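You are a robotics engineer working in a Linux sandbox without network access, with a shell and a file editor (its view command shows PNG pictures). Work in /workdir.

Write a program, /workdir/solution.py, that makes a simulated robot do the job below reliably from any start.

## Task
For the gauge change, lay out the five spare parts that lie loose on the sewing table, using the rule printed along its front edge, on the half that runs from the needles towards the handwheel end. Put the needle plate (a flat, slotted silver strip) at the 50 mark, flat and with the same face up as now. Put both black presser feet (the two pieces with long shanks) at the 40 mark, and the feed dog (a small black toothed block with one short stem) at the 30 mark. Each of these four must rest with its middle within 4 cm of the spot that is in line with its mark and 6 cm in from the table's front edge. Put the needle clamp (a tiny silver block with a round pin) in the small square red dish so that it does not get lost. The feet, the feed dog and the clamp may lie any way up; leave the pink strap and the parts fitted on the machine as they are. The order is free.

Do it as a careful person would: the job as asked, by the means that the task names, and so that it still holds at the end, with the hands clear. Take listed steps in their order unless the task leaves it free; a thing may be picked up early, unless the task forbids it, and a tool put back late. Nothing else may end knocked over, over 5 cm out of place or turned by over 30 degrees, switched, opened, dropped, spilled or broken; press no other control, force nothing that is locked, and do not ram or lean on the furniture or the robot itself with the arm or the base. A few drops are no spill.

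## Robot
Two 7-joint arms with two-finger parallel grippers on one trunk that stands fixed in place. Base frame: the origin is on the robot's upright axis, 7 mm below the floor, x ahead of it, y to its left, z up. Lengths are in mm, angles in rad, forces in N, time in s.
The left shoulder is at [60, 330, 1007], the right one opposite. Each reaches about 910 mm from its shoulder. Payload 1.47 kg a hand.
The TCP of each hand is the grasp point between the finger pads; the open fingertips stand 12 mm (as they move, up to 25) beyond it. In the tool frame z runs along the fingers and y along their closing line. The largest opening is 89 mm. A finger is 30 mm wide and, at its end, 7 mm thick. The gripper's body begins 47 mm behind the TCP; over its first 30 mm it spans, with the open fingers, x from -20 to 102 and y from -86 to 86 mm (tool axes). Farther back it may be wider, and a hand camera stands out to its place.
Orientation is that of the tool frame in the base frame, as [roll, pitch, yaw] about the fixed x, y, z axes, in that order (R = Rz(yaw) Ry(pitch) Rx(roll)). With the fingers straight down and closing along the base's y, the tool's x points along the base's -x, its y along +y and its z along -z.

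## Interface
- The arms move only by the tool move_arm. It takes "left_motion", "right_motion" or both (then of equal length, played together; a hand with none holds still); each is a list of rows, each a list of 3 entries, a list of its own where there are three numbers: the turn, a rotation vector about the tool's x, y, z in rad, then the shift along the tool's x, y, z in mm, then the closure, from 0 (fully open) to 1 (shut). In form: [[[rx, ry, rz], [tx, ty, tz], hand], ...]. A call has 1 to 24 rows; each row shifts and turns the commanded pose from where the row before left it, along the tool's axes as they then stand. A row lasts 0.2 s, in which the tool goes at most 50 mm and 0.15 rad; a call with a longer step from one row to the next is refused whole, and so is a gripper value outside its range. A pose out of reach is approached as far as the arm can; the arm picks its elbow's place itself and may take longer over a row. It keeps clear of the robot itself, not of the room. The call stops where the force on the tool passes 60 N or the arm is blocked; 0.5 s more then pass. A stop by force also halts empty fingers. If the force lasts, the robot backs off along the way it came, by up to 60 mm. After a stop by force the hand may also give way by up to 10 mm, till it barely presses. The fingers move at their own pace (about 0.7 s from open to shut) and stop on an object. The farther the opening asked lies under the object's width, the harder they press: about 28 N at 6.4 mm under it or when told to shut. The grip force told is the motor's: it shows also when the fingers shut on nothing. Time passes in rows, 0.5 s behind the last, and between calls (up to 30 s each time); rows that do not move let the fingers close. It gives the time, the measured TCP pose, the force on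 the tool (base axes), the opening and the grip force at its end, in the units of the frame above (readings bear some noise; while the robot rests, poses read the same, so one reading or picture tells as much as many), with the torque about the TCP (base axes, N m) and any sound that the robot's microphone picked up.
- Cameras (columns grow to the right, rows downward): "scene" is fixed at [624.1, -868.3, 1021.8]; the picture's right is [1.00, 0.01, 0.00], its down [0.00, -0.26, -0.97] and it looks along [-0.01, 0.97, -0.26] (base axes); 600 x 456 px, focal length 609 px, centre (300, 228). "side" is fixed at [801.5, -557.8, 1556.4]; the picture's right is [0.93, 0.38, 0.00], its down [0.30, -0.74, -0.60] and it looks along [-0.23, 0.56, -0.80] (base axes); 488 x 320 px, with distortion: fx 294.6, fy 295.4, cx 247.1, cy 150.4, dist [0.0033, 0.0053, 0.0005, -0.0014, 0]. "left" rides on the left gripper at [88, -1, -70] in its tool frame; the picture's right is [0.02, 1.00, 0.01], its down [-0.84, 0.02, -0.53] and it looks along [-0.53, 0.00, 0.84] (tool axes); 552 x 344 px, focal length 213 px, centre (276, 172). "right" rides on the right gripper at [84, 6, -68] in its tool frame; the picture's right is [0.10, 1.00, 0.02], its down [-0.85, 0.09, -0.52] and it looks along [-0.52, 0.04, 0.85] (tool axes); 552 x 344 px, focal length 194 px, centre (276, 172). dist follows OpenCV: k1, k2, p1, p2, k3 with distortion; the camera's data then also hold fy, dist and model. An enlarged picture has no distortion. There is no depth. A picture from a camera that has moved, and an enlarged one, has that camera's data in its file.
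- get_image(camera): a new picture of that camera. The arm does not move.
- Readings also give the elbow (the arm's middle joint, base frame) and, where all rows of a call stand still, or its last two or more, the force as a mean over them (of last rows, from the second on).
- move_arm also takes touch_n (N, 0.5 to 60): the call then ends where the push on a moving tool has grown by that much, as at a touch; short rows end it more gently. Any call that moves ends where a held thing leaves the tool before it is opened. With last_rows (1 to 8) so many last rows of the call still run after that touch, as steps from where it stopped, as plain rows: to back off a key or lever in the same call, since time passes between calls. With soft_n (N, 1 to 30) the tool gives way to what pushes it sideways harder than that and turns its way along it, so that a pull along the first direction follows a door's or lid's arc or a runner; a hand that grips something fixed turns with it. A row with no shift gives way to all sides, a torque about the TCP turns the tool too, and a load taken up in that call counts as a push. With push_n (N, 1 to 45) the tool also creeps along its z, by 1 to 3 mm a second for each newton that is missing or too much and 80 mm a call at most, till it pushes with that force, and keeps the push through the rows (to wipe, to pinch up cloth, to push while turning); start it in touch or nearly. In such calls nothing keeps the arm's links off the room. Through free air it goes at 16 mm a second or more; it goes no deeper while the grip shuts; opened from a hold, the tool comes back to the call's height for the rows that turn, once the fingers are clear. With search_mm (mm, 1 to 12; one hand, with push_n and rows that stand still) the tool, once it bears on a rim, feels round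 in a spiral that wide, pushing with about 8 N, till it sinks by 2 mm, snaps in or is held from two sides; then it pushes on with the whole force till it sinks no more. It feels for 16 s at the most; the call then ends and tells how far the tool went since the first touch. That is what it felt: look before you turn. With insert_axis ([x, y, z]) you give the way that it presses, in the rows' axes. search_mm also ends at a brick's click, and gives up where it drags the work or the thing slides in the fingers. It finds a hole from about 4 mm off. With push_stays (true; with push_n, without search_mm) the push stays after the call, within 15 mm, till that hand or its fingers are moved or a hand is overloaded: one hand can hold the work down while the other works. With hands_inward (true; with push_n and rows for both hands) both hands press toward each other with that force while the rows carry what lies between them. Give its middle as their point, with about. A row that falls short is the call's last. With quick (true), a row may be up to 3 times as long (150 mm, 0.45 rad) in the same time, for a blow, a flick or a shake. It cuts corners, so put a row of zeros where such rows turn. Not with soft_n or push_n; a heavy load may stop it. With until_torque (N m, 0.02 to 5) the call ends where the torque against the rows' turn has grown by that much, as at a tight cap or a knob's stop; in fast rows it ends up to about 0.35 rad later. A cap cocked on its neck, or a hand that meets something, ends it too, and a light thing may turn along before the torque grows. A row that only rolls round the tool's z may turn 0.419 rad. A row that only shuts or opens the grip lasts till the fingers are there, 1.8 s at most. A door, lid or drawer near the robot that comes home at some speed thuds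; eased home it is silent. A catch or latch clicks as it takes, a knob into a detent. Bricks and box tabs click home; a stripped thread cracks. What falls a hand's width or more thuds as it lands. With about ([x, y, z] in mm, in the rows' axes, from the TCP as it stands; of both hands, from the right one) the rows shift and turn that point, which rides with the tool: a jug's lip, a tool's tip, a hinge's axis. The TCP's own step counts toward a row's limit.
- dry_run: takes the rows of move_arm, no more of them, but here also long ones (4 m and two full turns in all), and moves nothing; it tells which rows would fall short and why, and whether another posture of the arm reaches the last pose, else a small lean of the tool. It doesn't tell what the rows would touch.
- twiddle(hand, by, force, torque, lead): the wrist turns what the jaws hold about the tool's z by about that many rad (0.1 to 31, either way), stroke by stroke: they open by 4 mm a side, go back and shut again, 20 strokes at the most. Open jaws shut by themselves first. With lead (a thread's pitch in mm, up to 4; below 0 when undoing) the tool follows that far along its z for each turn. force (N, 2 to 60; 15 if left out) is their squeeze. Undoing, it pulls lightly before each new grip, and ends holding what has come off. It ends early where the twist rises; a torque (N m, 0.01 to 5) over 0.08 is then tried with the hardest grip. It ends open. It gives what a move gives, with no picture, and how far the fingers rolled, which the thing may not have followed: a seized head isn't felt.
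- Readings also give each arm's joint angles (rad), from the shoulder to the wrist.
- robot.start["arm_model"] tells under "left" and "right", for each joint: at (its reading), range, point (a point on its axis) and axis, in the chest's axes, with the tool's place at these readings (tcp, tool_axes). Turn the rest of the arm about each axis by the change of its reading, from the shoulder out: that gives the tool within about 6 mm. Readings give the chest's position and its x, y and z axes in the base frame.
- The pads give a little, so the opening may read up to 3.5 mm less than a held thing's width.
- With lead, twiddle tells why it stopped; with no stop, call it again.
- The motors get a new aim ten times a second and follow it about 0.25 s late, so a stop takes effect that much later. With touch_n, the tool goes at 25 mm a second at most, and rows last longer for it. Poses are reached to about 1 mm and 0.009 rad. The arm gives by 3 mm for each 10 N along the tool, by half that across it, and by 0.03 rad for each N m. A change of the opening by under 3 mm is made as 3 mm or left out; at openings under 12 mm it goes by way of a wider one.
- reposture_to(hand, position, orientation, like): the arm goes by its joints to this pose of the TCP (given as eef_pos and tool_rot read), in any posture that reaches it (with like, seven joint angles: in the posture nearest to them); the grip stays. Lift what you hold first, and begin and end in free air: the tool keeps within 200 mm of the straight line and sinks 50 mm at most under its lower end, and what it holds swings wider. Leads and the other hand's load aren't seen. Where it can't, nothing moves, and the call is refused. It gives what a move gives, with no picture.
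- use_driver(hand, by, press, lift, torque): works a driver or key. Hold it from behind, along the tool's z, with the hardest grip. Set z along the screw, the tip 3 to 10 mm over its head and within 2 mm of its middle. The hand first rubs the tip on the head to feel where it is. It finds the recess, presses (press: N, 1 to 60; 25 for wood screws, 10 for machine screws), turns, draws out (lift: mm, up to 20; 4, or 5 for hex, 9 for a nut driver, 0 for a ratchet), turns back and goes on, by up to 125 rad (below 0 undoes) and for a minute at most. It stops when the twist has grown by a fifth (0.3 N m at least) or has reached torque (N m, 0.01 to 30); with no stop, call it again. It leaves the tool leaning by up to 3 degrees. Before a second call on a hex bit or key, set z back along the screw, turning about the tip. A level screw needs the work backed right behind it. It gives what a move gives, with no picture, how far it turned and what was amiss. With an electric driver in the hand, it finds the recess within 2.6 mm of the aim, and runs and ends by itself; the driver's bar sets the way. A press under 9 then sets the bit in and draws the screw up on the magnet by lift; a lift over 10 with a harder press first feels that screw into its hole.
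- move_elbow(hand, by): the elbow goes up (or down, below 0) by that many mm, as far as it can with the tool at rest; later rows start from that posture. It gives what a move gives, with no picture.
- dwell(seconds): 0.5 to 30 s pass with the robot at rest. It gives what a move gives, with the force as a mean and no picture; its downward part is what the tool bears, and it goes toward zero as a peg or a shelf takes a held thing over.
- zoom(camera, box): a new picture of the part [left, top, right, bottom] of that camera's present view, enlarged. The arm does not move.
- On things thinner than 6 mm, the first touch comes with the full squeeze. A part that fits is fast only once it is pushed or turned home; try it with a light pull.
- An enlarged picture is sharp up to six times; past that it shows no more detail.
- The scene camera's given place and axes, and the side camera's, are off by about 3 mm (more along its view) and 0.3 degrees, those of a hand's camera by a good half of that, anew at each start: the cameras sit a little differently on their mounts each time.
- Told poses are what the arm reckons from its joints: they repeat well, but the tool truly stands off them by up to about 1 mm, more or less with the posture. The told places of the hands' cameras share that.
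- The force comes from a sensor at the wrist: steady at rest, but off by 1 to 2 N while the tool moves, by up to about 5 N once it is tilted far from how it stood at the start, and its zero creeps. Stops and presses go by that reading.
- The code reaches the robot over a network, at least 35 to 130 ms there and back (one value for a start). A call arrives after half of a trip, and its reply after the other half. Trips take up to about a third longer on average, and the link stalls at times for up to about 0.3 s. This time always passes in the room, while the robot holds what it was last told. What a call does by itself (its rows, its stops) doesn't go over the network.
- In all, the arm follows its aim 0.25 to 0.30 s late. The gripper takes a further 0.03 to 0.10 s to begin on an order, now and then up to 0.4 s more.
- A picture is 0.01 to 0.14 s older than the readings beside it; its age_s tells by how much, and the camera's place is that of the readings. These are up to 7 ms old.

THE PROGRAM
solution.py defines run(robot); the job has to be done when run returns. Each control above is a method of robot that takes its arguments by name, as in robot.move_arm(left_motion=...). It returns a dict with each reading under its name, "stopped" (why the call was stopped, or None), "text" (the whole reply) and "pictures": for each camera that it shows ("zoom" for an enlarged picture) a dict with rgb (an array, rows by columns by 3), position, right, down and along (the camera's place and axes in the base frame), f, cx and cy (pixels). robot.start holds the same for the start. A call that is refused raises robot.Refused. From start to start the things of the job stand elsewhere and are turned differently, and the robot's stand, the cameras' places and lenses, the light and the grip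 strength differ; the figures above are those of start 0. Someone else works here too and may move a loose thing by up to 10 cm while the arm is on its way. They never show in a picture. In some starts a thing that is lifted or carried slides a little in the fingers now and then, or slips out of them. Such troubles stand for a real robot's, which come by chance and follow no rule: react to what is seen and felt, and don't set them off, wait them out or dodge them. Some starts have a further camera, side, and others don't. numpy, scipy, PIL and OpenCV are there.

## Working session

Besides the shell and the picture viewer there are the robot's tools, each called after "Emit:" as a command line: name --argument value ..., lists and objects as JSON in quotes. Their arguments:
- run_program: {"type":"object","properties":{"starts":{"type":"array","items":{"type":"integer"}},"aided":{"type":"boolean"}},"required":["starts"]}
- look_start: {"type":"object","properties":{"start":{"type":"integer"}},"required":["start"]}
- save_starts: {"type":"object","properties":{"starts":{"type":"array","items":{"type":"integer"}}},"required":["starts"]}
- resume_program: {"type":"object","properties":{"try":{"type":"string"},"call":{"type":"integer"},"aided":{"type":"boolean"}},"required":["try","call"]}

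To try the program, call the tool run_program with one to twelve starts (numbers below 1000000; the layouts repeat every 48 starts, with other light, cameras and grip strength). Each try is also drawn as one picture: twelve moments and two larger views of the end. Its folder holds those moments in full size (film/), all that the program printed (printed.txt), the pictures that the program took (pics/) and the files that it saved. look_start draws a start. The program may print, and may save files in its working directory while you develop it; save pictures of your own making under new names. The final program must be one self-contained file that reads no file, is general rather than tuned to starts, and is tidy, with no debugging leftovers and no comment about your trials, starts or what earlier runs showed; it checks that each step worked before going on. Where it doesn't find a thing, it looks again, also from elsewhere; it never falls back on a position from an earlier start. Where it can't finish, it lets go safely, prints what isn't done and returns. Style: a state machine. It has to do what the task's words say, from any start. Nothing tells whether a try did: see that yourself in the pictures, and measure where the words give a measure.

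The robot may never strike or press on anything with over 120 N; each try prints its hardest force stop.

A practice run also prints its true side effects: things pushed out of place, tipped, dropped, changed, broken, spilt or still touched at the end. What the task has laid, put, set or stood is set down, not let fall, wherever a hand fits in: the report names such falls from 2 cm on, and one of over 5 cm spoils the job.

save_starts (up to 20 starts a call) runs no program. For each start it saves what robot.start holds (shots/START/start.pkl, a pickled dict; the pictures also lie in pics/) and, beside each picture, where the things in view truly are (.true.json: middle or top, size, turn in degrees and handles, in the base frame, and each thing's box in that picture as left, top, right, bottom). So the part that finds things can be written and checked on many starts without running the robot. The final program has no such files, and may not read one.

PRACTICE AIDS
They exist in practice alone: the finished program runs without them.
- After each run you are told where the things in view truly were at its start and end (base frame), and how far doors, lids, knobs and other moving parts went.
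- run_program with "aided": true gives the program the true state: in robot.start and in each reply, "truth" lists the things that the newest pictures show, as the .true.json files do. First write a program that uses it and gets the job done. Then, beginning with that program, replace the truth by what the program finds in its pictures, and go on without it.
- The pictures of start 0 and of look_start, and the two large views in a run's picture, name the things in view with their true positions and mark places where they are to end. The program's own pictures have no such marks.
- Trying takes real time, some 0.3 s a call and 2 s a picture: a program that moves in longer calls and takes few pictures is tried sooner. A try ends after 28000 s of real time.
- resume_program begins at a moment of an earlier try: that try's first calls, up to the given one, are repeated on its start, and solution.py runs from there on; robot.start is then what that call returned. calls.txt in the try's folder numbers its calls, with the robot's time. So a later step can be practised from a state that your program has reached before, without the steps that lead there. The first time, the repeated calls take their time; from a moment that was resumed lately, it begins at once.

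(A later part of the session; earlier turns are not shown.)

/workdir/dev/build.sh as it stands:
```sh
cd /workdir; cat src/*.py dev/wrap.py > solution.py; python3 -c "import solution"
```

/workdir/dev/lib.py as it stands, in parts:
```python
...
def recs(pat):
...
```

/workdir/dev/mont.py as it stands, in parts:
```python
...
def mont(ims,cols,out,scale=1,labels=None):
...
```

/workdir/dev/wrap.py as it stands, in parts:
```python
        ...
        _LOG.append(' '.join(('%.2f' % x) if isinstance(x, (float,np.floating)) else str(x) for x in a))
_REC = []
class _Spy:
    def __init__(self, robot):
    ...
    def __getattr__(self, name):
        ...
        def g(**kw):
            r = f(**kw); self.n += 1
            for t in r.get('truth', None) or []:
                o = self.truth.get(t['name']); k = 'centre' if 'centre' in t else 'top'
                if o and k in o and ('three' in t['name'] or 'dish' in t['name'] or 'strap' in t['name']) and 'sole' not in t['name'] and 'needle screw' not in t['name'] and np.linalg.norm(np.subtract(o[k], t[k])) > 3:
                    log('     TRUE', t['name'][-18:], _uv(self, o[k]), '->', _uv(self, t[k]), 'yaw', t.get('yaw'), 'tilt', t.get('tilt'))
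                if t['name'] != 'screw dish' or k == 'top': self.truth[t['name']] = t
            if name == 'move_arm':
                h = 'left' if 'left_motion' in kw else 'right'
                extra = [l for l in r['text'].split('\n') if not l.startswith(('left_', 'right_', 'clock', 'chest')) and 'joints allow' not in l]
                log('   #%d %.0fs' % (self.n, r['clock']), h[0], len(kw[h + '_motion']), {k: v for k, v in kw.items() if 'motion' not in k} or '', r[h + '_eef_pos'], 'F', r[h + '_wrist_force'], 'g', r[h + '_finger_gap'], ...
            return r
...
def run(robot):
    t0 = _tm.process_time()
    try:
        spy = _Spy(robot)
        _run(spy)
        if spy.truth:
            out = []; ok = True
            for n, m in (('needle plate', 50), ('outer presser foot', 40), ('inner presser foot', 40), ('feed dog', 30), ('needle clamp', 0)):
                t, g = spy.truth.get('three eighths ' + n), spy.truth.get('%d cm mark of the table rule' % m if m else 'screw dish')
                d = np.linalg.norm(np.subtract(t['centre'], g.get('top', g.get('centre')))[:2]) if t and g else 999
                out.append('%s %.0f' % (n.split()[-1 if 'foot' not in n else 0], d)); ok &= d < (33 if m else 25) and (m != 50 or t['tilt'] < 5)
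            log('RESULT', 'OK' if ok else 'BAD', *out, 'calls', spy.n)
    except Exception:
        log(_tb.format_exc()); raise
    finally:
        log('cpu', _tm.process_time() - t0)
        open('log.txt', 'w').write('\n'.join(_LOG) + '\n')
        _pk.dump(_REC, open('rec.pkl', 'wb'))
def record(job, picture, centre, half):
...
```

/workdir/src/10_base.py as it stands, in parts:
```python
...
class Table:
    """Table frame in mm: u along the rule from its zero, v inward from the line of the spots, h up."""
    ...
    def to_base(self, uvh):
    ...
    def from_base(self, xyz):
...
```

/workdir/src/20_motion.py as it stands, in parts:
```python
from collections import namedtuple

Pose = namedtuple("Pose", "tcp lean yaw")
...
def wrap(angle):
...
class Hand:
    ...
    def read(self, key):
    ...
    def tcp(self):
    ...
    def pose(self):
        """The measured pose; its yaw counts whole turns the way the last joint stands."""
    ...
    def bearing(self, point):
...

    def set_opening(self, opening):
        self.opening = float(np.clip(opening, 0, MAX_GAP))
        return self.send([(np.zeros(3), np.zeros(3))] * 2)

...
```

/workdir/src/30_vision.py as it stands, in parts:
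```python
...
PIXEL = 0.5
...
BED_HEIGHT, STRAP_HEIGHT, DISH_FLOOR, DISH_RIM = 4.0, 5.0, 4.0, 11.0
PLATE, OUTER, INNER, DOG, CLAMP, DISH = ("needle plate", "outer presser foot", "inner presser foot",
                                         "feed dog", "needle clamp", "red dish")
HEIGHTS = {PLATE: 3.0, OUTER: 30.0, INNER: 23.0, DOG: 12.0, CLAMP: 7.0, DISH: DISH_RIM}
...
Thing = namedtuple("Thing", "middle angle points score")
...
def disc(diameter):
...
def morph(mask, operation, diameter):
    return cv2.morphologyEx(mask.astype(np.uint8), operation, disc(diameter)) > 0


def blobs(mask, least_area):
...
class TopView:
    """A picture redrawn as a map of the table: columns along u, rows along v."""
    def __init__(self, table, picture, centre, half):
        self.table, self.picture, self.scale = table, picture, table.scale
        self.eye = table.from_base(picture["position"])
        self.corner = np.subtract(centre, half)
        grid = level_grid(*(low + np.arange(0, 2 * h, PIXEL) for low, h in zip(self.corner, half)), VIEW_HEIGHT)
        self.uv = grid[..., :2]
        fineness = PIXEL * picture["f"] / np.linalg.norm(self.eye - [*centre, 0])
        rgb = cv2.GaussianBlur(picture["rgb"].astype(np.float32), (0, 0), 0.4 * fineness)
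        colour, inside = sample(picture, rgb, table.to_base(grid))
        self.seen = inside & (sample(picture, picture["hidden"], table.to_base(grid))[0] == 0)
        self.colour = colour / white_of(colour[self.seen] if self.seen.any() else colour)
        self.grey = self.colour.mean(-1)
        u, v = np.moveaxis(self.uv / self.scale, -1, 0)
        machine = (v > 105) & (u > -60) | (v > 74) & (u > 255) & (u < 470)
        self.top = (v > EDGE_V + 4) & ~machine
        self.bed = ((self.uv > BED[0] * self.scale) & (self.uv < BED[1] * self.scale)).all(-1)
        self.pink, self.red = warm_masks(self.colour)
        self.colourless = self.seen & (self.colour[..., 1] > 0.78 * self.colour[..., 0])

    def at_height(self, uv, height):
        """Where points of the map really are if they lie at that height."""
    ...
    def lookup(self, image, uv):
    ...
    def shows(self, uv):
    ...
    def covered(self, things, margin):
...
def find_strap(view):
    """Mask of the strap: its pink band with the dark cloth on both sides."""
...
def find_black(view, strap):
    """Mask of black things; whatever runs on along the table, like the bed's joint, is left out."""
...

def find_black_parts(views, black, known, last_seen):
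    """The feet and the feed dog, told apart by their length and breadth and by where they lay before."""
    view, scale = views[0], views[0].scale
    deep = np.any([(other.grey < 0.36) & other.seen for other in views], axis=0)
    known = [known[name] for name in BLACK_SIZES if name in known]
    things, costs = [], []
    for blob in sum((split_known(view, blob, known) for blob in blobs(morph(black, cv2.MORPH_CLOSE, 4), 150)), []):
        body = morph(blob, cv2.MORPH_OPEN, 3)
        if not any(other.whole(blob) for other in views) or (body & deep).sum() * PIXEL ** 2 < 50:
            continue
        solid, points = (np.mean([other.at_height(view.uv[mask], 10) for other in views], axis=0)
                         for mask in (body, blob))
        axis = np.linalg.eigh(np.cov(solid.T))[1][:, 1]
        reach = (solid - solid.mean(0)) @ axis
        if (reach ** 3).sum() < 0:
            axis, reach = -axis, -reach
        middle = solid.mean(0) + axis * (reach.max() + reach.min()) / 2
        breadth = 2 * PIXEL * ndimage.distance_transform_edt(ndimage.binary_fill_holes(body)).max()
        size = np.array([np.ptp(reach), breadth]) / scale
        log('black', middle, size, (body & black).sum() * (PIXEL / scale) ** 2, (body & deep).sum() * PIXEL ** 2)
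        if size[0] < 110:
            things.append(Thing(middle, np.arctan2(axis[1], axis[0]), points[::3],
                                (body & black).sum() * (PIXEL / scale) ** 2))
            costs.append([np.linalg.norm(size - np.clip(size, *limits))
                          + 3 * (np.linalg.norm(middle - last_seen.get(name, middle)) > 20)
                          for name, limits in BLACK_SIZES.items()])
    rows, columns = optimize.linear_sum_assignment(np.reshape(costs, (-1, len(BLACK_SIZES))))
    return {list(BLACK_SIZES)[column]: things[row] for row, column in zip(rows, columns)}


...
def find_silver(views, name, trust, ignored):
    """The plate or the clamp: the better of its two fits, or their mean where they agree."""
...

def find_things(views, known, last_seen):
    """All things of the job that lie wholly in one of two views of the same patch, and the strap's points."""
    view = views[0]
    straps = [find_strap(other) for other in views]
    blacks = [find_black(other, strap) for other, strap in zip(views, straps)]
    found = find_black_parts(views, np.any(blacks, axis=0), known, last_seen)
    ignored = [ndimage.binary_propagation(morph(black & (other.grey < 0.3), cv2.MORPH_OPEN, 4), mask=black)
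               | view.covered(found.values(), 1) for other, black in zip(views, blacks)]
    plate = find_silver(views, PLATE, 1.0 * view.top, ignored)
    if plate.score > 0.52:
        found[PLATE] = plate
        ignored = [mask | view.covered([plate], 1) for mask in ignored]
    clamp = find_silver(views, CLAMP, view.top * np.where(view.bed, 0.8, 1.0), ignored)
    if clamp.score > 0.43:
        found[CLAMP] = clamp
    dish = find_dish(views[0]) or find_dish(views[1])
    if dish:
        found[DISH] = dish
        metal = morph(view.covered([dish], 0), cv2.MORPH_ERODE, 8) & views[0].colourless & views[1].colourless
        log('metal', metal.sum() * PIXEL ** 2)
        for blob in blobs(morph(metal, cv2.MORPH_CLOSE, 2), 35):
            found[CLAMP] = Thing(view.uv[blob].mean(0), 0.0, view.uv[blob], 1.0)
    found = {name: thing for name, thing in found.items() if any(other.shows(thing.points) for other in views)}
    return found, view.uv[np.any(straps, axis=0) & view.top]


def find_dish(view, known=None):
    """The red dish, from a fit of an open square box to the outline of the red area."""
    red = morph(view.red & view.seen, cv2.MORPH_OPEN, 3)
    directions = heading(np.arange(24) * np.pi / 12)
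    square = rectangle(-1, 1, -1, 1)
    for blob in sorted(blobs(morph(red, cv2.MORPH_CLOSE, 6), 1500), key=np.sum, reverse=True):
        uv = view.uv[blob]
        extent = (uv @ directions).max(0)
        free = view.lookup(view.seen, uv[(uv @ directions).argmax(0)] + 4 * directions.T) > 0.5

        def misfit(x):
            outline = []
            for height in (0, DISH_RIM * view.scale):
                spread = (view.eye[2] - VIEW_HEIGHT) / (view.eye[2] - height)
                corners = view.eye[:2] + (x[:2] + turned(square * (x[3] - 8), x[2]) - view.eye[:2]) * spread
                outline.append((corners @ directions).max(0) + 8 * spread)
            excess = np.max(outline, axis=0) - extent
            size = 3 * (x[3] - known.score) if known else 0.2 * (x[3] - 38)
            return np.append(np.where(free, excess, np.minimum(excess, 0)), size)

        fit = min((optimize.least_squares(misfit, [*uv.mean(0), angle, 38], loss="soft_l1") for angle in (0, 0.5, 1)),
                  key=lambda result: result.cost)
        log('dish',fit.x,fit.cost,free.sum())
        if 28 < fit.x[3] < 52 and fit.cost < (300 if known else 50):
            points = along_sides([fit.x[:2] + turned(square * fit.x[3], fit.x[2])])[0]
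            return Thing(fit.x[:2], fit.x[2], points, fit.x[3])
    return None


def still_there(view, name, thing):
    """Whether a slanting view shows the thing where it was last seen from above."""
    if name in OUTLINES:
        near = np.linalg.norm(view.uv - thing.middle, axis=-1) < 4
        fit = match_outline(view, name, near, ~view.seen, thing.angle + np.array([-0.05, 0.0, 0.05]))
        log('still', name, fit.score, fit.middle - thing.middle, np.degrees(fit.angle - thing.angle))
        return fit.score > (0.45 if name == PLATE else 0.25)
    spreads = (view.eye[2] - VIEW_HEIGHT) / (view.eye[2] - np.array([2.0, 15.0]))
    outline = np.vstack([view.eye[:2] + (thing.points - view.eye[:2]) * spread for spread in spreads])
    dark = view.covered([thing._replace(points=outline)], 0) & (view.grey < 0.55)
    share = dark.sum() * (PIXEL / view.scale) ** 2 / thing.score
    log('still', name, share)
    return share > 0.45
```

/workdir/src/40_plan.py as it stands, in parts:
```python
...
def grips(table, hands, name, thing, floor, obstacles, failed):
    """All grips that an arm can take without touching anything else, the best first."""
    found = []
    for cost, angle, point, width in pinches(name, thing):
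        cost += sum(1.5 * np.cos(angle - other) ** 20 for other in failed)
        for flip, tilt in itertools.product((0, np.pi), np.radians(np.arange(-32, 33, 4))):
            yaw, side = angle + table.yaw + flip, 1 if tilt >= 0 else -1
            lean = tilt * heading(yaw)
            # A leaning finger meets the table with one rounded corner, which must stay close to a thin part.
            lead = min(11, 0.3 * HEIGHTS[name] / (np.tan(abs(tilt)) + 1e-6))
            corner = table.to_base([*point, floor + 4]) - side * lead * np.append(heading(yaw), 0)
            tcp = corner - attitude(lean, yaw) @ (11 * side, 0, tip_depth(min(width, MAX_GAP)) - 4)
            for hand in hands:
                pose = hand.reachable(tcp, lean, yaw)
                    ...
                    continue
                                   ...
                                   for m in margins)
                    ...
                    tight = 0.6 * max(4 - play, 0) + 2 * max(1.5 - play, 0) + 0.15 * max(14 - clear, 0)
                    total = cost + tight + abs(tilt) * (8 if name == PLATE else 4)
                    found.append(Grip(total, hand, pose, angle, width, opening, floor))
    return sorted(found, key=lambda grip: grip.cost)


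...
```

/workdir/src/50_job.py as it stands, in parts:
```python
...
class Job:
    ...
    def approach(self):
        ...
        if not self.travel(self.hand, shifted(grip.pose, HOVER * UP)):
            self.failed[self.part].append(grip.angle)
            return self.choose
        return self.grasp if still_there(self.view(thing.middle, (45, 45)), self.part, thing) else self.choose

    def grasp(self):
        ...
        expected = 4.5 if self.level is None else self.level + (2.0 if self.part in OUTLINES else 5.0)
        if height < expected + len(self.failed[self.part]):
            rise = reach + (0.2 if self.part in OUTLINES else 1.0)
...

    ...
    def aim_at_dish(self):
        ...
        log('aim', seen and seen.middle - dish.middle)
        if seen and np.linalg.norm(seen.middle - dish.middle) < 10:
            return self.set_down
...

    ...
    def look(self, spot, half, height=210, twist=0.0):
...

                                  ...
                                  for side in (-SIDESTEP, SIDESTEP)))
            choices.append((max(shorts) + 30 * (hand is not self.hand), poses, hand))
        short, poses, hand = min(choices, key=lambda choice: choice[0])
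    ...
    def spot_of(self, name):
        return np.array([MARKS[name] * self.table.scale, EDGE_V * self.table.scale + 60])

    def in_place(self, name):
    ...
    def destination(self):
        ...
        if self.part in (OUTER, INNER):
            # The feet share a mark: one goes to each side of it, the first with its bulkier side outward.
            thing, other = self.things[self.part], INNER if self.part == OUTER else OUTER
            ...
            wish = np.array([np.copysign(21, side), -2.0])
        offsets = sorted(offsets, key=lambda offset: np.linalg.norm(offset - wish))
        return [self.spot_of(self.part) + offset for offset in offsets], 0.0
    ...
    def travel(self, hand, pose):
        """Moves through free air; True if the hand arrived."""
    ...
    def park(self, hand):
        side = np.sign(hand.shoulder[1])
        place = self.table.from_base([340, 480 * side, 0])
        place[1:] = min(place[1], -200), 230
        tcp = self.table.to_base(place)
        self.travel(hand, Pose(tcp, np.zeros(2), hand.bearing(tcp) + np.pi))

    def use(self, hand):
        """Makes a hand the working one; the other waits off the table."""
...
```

View /tmp/m.png

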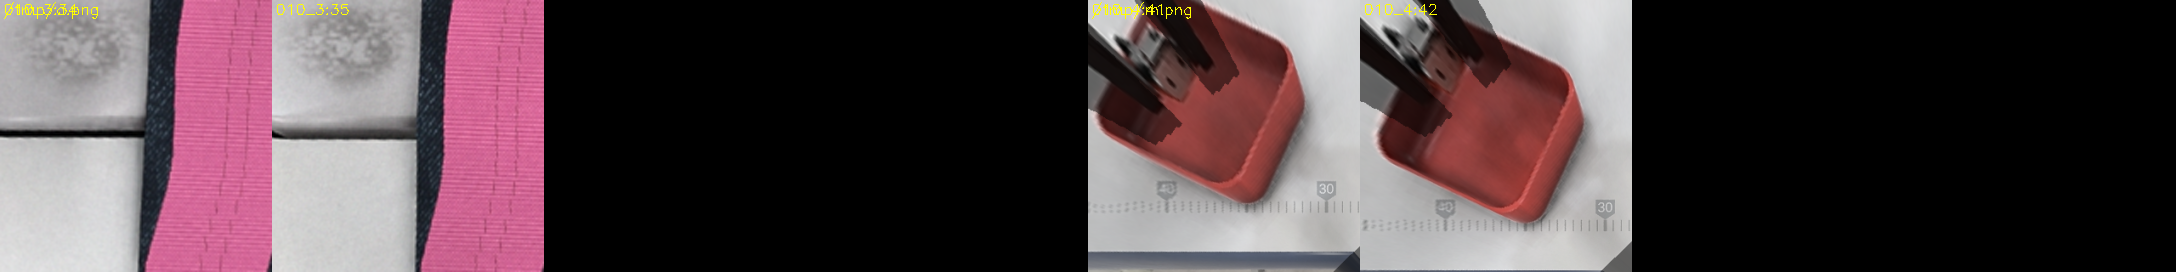

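```bash
cd /workdir && python3 - <<'E'
p='src/30_vision.py'; s=open(p).read()
# outline of black parts at the height where both views agree best
s=s.replace("def find_black_parts(views, black, known, last_seen):","""def outline_points(views, masks):
    \"\"\"A part's points from both views, at the height where the two overlap best.\"\"\"
    options = [np.vstack([view.at_height(view.uv[mask][::4], height) for view, mask in zip(views, masks)])
               for height in range(4, 24, 3)]
    return min(options, key=lambda points: np.ptp(points[:, 0]) / np.ptp(points[:, 1]))


def find_black_parts(views, blacks, known, last_seen):""")
s=s.replace("    view, scale = views[0], views[0].scale\n    deep","    view, scale, black = views[0], views[0].scale, np.any(blacks, axis=0)\n    deep")
s=s.replace('''        solid, points = (np.mean([other.at_height(view.uv[mask], 10) for other in views], axis=0)
                         for mask in (body, blob))
''','''        solid = np.mean([other.at_height(view.uv[body], 10) for other in views], axis=0)
''')
s=s.replace('''            things.append(Thing(middle, np.arctan2(axis[1], axis[0]), points[::3],
                                (body & black).sum() * (PIXEL / scale) ** 2))
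''','''            points = outline_points(views, [blob & mask for mask in blacks])
            things.append(Thing(middle, np.arctan2(axis[1], axis[0]), points, (body & black).sum() * PIXEL ** 2))
''')
s=s.replace("share = dark.sum() * (PIXEL / view.scale) ** 2 / thing.score","share = dark.sum() * PIXEL ** 2 / thing.score")
a=s.index('def find_things('); b=s.index('def find_dish')
s=s[:a]+'''def find_clamp(views, ground, ignored):
    """On the coloured ground of strap and dish the clamp is a grey patch; elsewhere only its outline shows."""
    view = views[0]
    metal = blobs(morph(ground & view.top & views[0].silvery & views[1].silvery, cv2.MORPH_OPEN, 2), 30)
    log('metal', [blob.sum() * PIXEL ** 2 for blob in metal])
    if metal:
        return find_silver(views, CLAMP, 1.0 * morph(max(metal, key=np.sum), cv2.MORPH_DILATE, 14), ignored)
    clamp = find_silver(views, CLAMP, (view.top & ~ground) * np.where(view.bed, 0.8, 1.0),
                        [mask | ground for mask in ignored])
    return clamp if clamp.score > 0.43 else None


def find_things(views, known, last_seen):
    """All things of the job that lie wholly in one of two views of the same patch, and the strap's points."""
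    view = views[0]
    straps = [find_strap(other) for other in views]
    blacks = [find_black(other, strap) for other, strap in zip(views, straps)]
    found = find_black_parts(views, blacks, known, last_seen)
    ignored = [ndimage.binary_propagation(morph(black & (other.grey < 0.3), cv2.MORPH_OPEN, 4), mask=black)
               | view.covered(found.values(), 1) for other, black in zip(views, blacks)]
    strap = morph(np.any(straps, axis=0), cv2.MORPH_CLOSE, 24)
    plate = find_silver(views, PLATE, 1.0 * view.top, ignored)
    if plate.score > 0.52:
        found[PLATE] = plate
        ignored = [mask | view.covered([plate], 1) for mask in ignored]
    found[DISH] = dish = find_dish(views[0]) or find_dish(views[1])
    ground = morph(strap | view.covered([dish] if dish else [], 0), cv2.MORPH_ERODE, 5)
    found[CLAMP] = find_clamp(views, ground, ignored)
    return ({name: thing for name, thing in found.items()
             if thing and any(other.shows(thing.points) for other in views)}, view.uv[strap & view.top])


'''+s[b:]
s=s.replace("self.colourless = self.seen & (self.colour[..., 1] > 0.78 * self.colour[..., 0])","self.silvery = self.seen & (self.colour[..., 1] > 0.78 * self.colour[..., 0]) & (self.grey > 0.28)")
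s=s.replace("for height in (0, DISH_RIM * view.scale):","for height, half in ((0, x[3] - 1.5), (x[4], x[3])):").replace("square * (x[3] - 8)","square * (half - 8)")
s=s.replace("np.minimum(excess, 0)), size)","np.minimum(excess, 0)), (size, 0.5 * (x[4] - DISH_RIM)))")
s=s.replace('''        fit = min((optimize.least_squares(misfit, [*uv.mean(0), angle, 38], loss="soft_l1") for angle in (0, 0.5, 1)),
                  key=lambda result: result.cost)''','''        fit = min((optimize.least_squares(misfit, [*uv.mean(0), angle, 38, DISH_RIM], loss="soft_l1")
                   for angle in (0, 0.5, 1)), key=lambda result: result.cost)''')
open(p,'w').write(s)

p='src/20_motion.py'; s=open(p).read()
s=s.replace('''    def set_opening(self''','''    def unwind(self):
        """Turns the shoulder into the posture from which it can reach forward and to both sides."""
        joints = self.read("joint angles")
        if joints[1] < 0:
            joints[:3] = wrap(joints[0] + np.pi), -joints[1], wrap(joints[2] + np.pi)
            with contextlib.suppress(self.robot.Refused):
                self.reply = self.robot.reposture_to(hand=self.name, position=self.tcp.tolist(),
                                                     orientation=self.read("tool_rot").tolist(),
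                                                     like=np.clip(joints, -2.6, 2.6).tolist())

    def set_opening(self''')
s=s.replace("from collections import namedtuple","import contextlib\nfrom collections import namedtuple")
open(p,'w').write(s)

p='src/40_plan.py'; s=open(p).read()
s=s.replace("        cost += sum(1.5 * np.cos(angle - other) ** 20 for other in failed)\n","")
s=s.replace("                    total = cost + tight + abs(tilt) * (8 if name == PLATE else 4)\n","""                    tried = sum(weight * max(np.cos(yaw - other), 0) ** 20 for other, weight in failed)
                    total = cost + tight + tried + abs(tilt) * (8 if name == PLATE else 4)
""")
open(p,'w').write(s)

p='src/50_job.py'; s=open(p).read()
s=s.replace("""            self.failed[self.part].append(grip.angle)
            return self.choose
        return self.grasp""","""            self.failed[self.part].append((grip.pose.yaw, 4.0))
            return self.choose
        return self.grasp""")
s=s.replace("        self.failed[self.part].append(grip.angle)\n","        self.failed[self.part] += [(grip.pose.yaw, 1.5), (grip.pose.yaw + np.pi, 1.5)]\n")
s=s.replace("expected + len(self.failed[self.part])","expected + 0.5 * len(self.failed[self.part])")
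s=s.replace("            choices.append((max(shorts) + 30 * (hand is not self.hand), poses, hand))","""            across = abs(self.table.to_base([*spot, 0])[1] - hand.shoulder[1])
            choices.append((max(shorts) + 0.15 * across + 30 * (hand is not self.hand), poses, hand))""")
s=s.replace("EDGE_V * self.table.scale + 60])","0.0])")
s=s.replace("        self.travel(hand, Pose(tcp, np.zeros(2), hand.bearing(tcp) + np.pi))\n","        self.travel(hand, Pose(tcp, np.zeros(2), hand.bearing(tcp) + np.pi))\n        hand.unwind()\n")
s=s.replace("place = self.table.from_base([340, 480 * side, 0])","place = self.table.from_base([430, 480 * side, 0])")
a=s.index("            # The feet share a mark"); b=s.index("        offsets = sorted(offsets, key=lambda offset")
s=s[:a]+'''            # The feet share a mark: the first goes to its far side, the second to the side that is free.
            other = INNER if self.part == OUTER else OUTER
            side = (self.spot_of(other) - self.things[other].middle)[0] if self.in_place(other) else 1
            wish = np.array([np.copysign(19 if self.part == OUTER else 23, side), -4.0 * (self.part == OUTER)])
'''+s[b:]
open(p,'w').write(s)

p='dev/wrap.py'; s=open(p).read()
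s=s.replace("'j7', r[h + '_joint angles'][6], 'el'","'j7', np.array(r[h + '_joint angles'])[[0,1,2,6]], 'el'")
s=s.replace("            r = f(**kw); self.n += 1\n","""            try: r = f(**kw)
            except self.Refused as e:
                log('REFUSED', name, e); raise
            self.n += 1
            if name == 'reposture_to': log('reposture', kw['hand'], np.array(kw['like']), np.array(r[kw['hand'] + '_joint angles']), r['stopped'])
            if name == 'move_arm':
                h = 'left' if 'left_motion' in kw else 'right'
                _JOINTS.append((h, r[h + '_eef_pos'], r[h + '_tool_rot'], r[h + '_joint angles']))
""")
s=s.replace("_REC = []\n","_REC = []; _JOINTS = []\n").replace("        _pk.dump(_REC,","        _pk.dump(_JOINTS, open('joints.pkl', 'wb'))\n        _pk.dump(_REC,")
open(p,'w').write(s)
E
sh dev/build.sh; cat > /tmp/t.py <<'E'
exec(open('/workdir/dev/lib.py').read())
for r in recs('0[01][079]*'):
    if r['tag']!='aim_at_dish': continue
    T=Table(*r['table']); v=TopView(T,r['pic'],r['uv'],r['half']); d=Thing(*r['things'][DISH])
    VERB=True; s=find_dish(v,d); t=r['truth']['screw dish']; print(r['run'],s.middle-T.from_base(t.get('top',t.get('centre')))[:2])
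E
python3 /tmp/t.py | paste - -
cat > dev/t_pairs.py <<'E'
# replays find_things on all recorded pairs of look pictures, against the truth
exec(open('/workdir/dev/lib.py').read())
from multiprocessing import Pool
cv2.setNumThreads(1)
def pairs(pat):
    prev=None
    for r in recs(pat):
        if r['tag']!='look': prev=None; continue
        if prev is not None and np.allclose(prev['uv'],r['uv']): yield prev,r; prev=None
        else: prev=r
L=[]
def log(*a): L.append(a)
def one(pr):
    a,b=pr; T=Table(*a['table']); L.clear()
    vs=[TopView(T,r['pic'],r['uv'],r['half']) for r in pr]
    found,_=find_things(vs,{},{})
    out=[];stats=[]
    for n in HEIGHTS:
        t=b['truth'].get('three eighths '+n if n!=DISH else 'screw dish')
        uv=T.from_base(t.get('centre',t.get('top')))[:2] if t else np.array([9e3,9e3])
        inview=(abs(uv-b['uv'])<np.array(b['half'])-{DISH:55,PLATE:36,OUTER:38,DOG:28,INNER:24,CLAMP:16}[n]).all()
        if n in found:
            e=np.linalg.norm(found[n].middle-uv)
            if e>{OUTER:17,DOG:9,INNER:7}.get(n,3): out.append('%s WRONG %s at %s true %s score %.2f'%(b['run'],n,found[n].middle,uv,found[n].score))
        elif inview and not (n==INNER and OUTER in found and np.linalg.norm(found[OUTER].middle-uv)<20): out.append('%s MISS %s true %s'%(b['run'],n,uv))
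        for l in L:
            if l[0]=='scores' and l[1]==n[7:]: stats.append((n,np.linalg.norm(l[3]-uv)<5,inview,l[2],b['run'],l[3]))
    return out,stats
if __name__=='__main__':
    with Pool(4) as p: res=p.map(one,list(pairs(sys.argv[1])))
    print(len(res),'pairs')
    for o,_ in res:
        for l in o: print(l)
    st=[s for _,ss in res for s in ss]
    for n in (PLATE,CLAMP):
        print(n,'true lowest',[(round(float(s[3]),2),s[4]) for s in sorted([s for s in st if s[0]==n and s[1] and s[2]],key=lambda s:s[3])[:5]])
        print(n,'false highest',[(round(float(s[3]),2),s[4],np.round(s[5]).tolist()) for s in sorted([s for s in st if s[0]==n and not s[1]],key=lambda s:-s[3])[:5]])
E
nproc; time python3 dev/t_pairs.py '010*'
```

```text
      dish [-287.8   -0.4    0.7   33.6    9.2] 77.41 24	007_0:44 [-1.6 -0.4]
      dish [-287.    -0.8    0.8   33.5    9.8] 47.54 22	009_0:50 [-0.8 -1. ]
      dish [-395.9   15.7    0.2   37.3    9.9] 74.57 24	009_1:52 [ 0.7 -1.7]
      dish [-287.1    0.8    0.7   33.9    9.9] 47.33 23	010_0:36 [-1.3  0.3]
      dish [-239.9  169.6    1.4   36.     8.9] 94.29 24	010_2:36 [-4.   2.5]
      dish [-346.1   28.9    1.1   39.2    9.6] 69.48 24	010_4:41 [-6.1  9.3]
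      dish [-345.4   26.9    1.1   38.7   10.9] 37.58 23	010_4:42 [-5.4  7.3]
2
81 pairs
010_3:35 WRONG needle clamp at [20.4 51.3] true [41.3 40.5] score 0.39
010_4:35 WRONG red dish at [-342.    17.3] true [-340.    19.6] score 36.91
010_4:46 WRONG red dish at [-342.1   18.1] true [-340.    20.6] score 37.27
needle plate true lowest [(0.66, '010_2:42'), (0.72, '010_2:8'), (0.81, '010_2:11'), (0.82, '010_3:68'), (0.83, '010_0:8')]
needle plate false highest [(0.43, '010_0:34', [29.0, 83.0]), (0.43, '010_4:39', [32.0, 80.0]), (0.41, '010_0:30', [-77.0, 100.0]), (0.4, '010_2:34', [29.0, 84.0]), (0.4, '010_3:31', [-74.0, 62.0])]
needle clamp true lowest [(0.53, '010_4:6'), (0.54, '010_4:39'), (0.54, '010_3:7'), (0.54, '010_0:34'), (0.57, '010_0:6')]
needle clamp false highest [(0.43, '010_3:48', [20.0, 51.0]), (0.43, '010_3:39', [20.0, 51.0]), (0.39, '010_3:35', [20.0, 51.0]), (0.39, '010_3:63', [22.0, 51.0]), (0.38, '010_3:58', [21.0, 52.0])]
real	1m57.876s
user	3m47.075s
sys	0m0.952s
```

```bash
cd /workdir && python3 - <<'E'
p='src/30_vision.py'; s=open(p).read()
s=s.replace("    return cv2.morphologyEx(mask.astype(np.uint8), operation, disc(diameter)) > 0","""    border = int(diameter / PIXEL / 2) + 1
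    result = cv2.morphologyEx(np.pad(mask.astype(np.uint8), border), operation, disc(diameter))
    return result[border:-border, border:-border] > 0""")
open(p,'w').write(s)
E
cat > /tmp/t2.py <<'E'
exec(open('/workdir/dev/lib.py').read())
ims=[]
for r in recs('010*'):
    if r['tag']!='aim_at_dish' or r['run']=='010_4:42': continue
    T=Table(*r['table']); v=TopView(T,r['pic'],r['uv'],r['half'])
    im=(np.clip(v.colour*0.8,0,1)*255).astype(np.uint8); im[v.red&v.seen&~morph(v.red&v.seen,cv2.MORPH_ERODE,1.5)]=(0,255,0)
    ims.append(im[180:520,170:510][::-1,:,::-1])
mont(ims,3,'/tmp/m.png',1,['']*3)
E
python3 /tmp/t2.py
```

```text
(no output)
```

View /tmp/m.png

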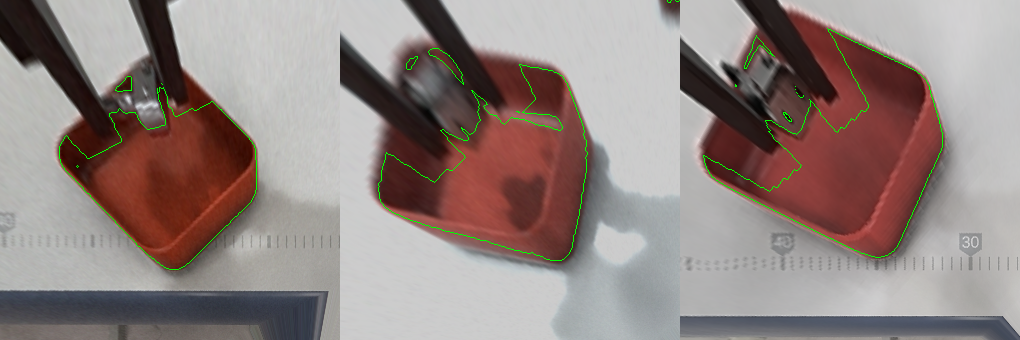

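```bash
cd /workdir && python3 - <<'E'
p='src/30_vision.py'; s=open(p).read()
s=s.replace("free = view.lookup(view.seen, uv[(uv @ directions).argmax(0)] + 4 * directions.T) > 0.5","free = view.lookup(morph(view.seen, cv2.MORPH_ERODE, 7), uv[(uv @ directions).argmax(0)]) > 0.5")
open(p,'w').write(s)
p='src/50_job.py'; s=open(p).read()
s=s.replace("seen.middle - dish.middle) < 10:","seen.middle - dish.middle) < 12:")
open(p,'w').write(s)
E
python3 /tmp/t.py | paste - -; sh dev/build.sh
```

```text
      dish [-286.8    0.2    0.8   33.5   11.1] 0.85 17	007_0:44 [-0.5  0.2]
      dish [-286.5   -0.1    0.8   33.5   11.2] 0.24 14	009_0:50 [-0.3 -0.3]
      dish [-396.2   15.3    1.8   37.    11.7] 1.91 17	009_1:52 [ 0.4 -2.1]
      dish [-286.6    1.1    0.8   33.8   10.9] 0.78 18	010_0:36 [-0.7  0.6]
      dish [-239.2  169.8   -0.2   35.7   11.2] 5.12 19	010_2:36 [-3.3  2.7]
      dish [-344.5   28.1   -0.4   37.9   12.7] 4.41 15	010_4:41 [-4.5  8.5]
      dish [-344.3   27.3   -0.4   38.2   12.5] 3.74 18	010_4:42 [-4.3  7.7]
```

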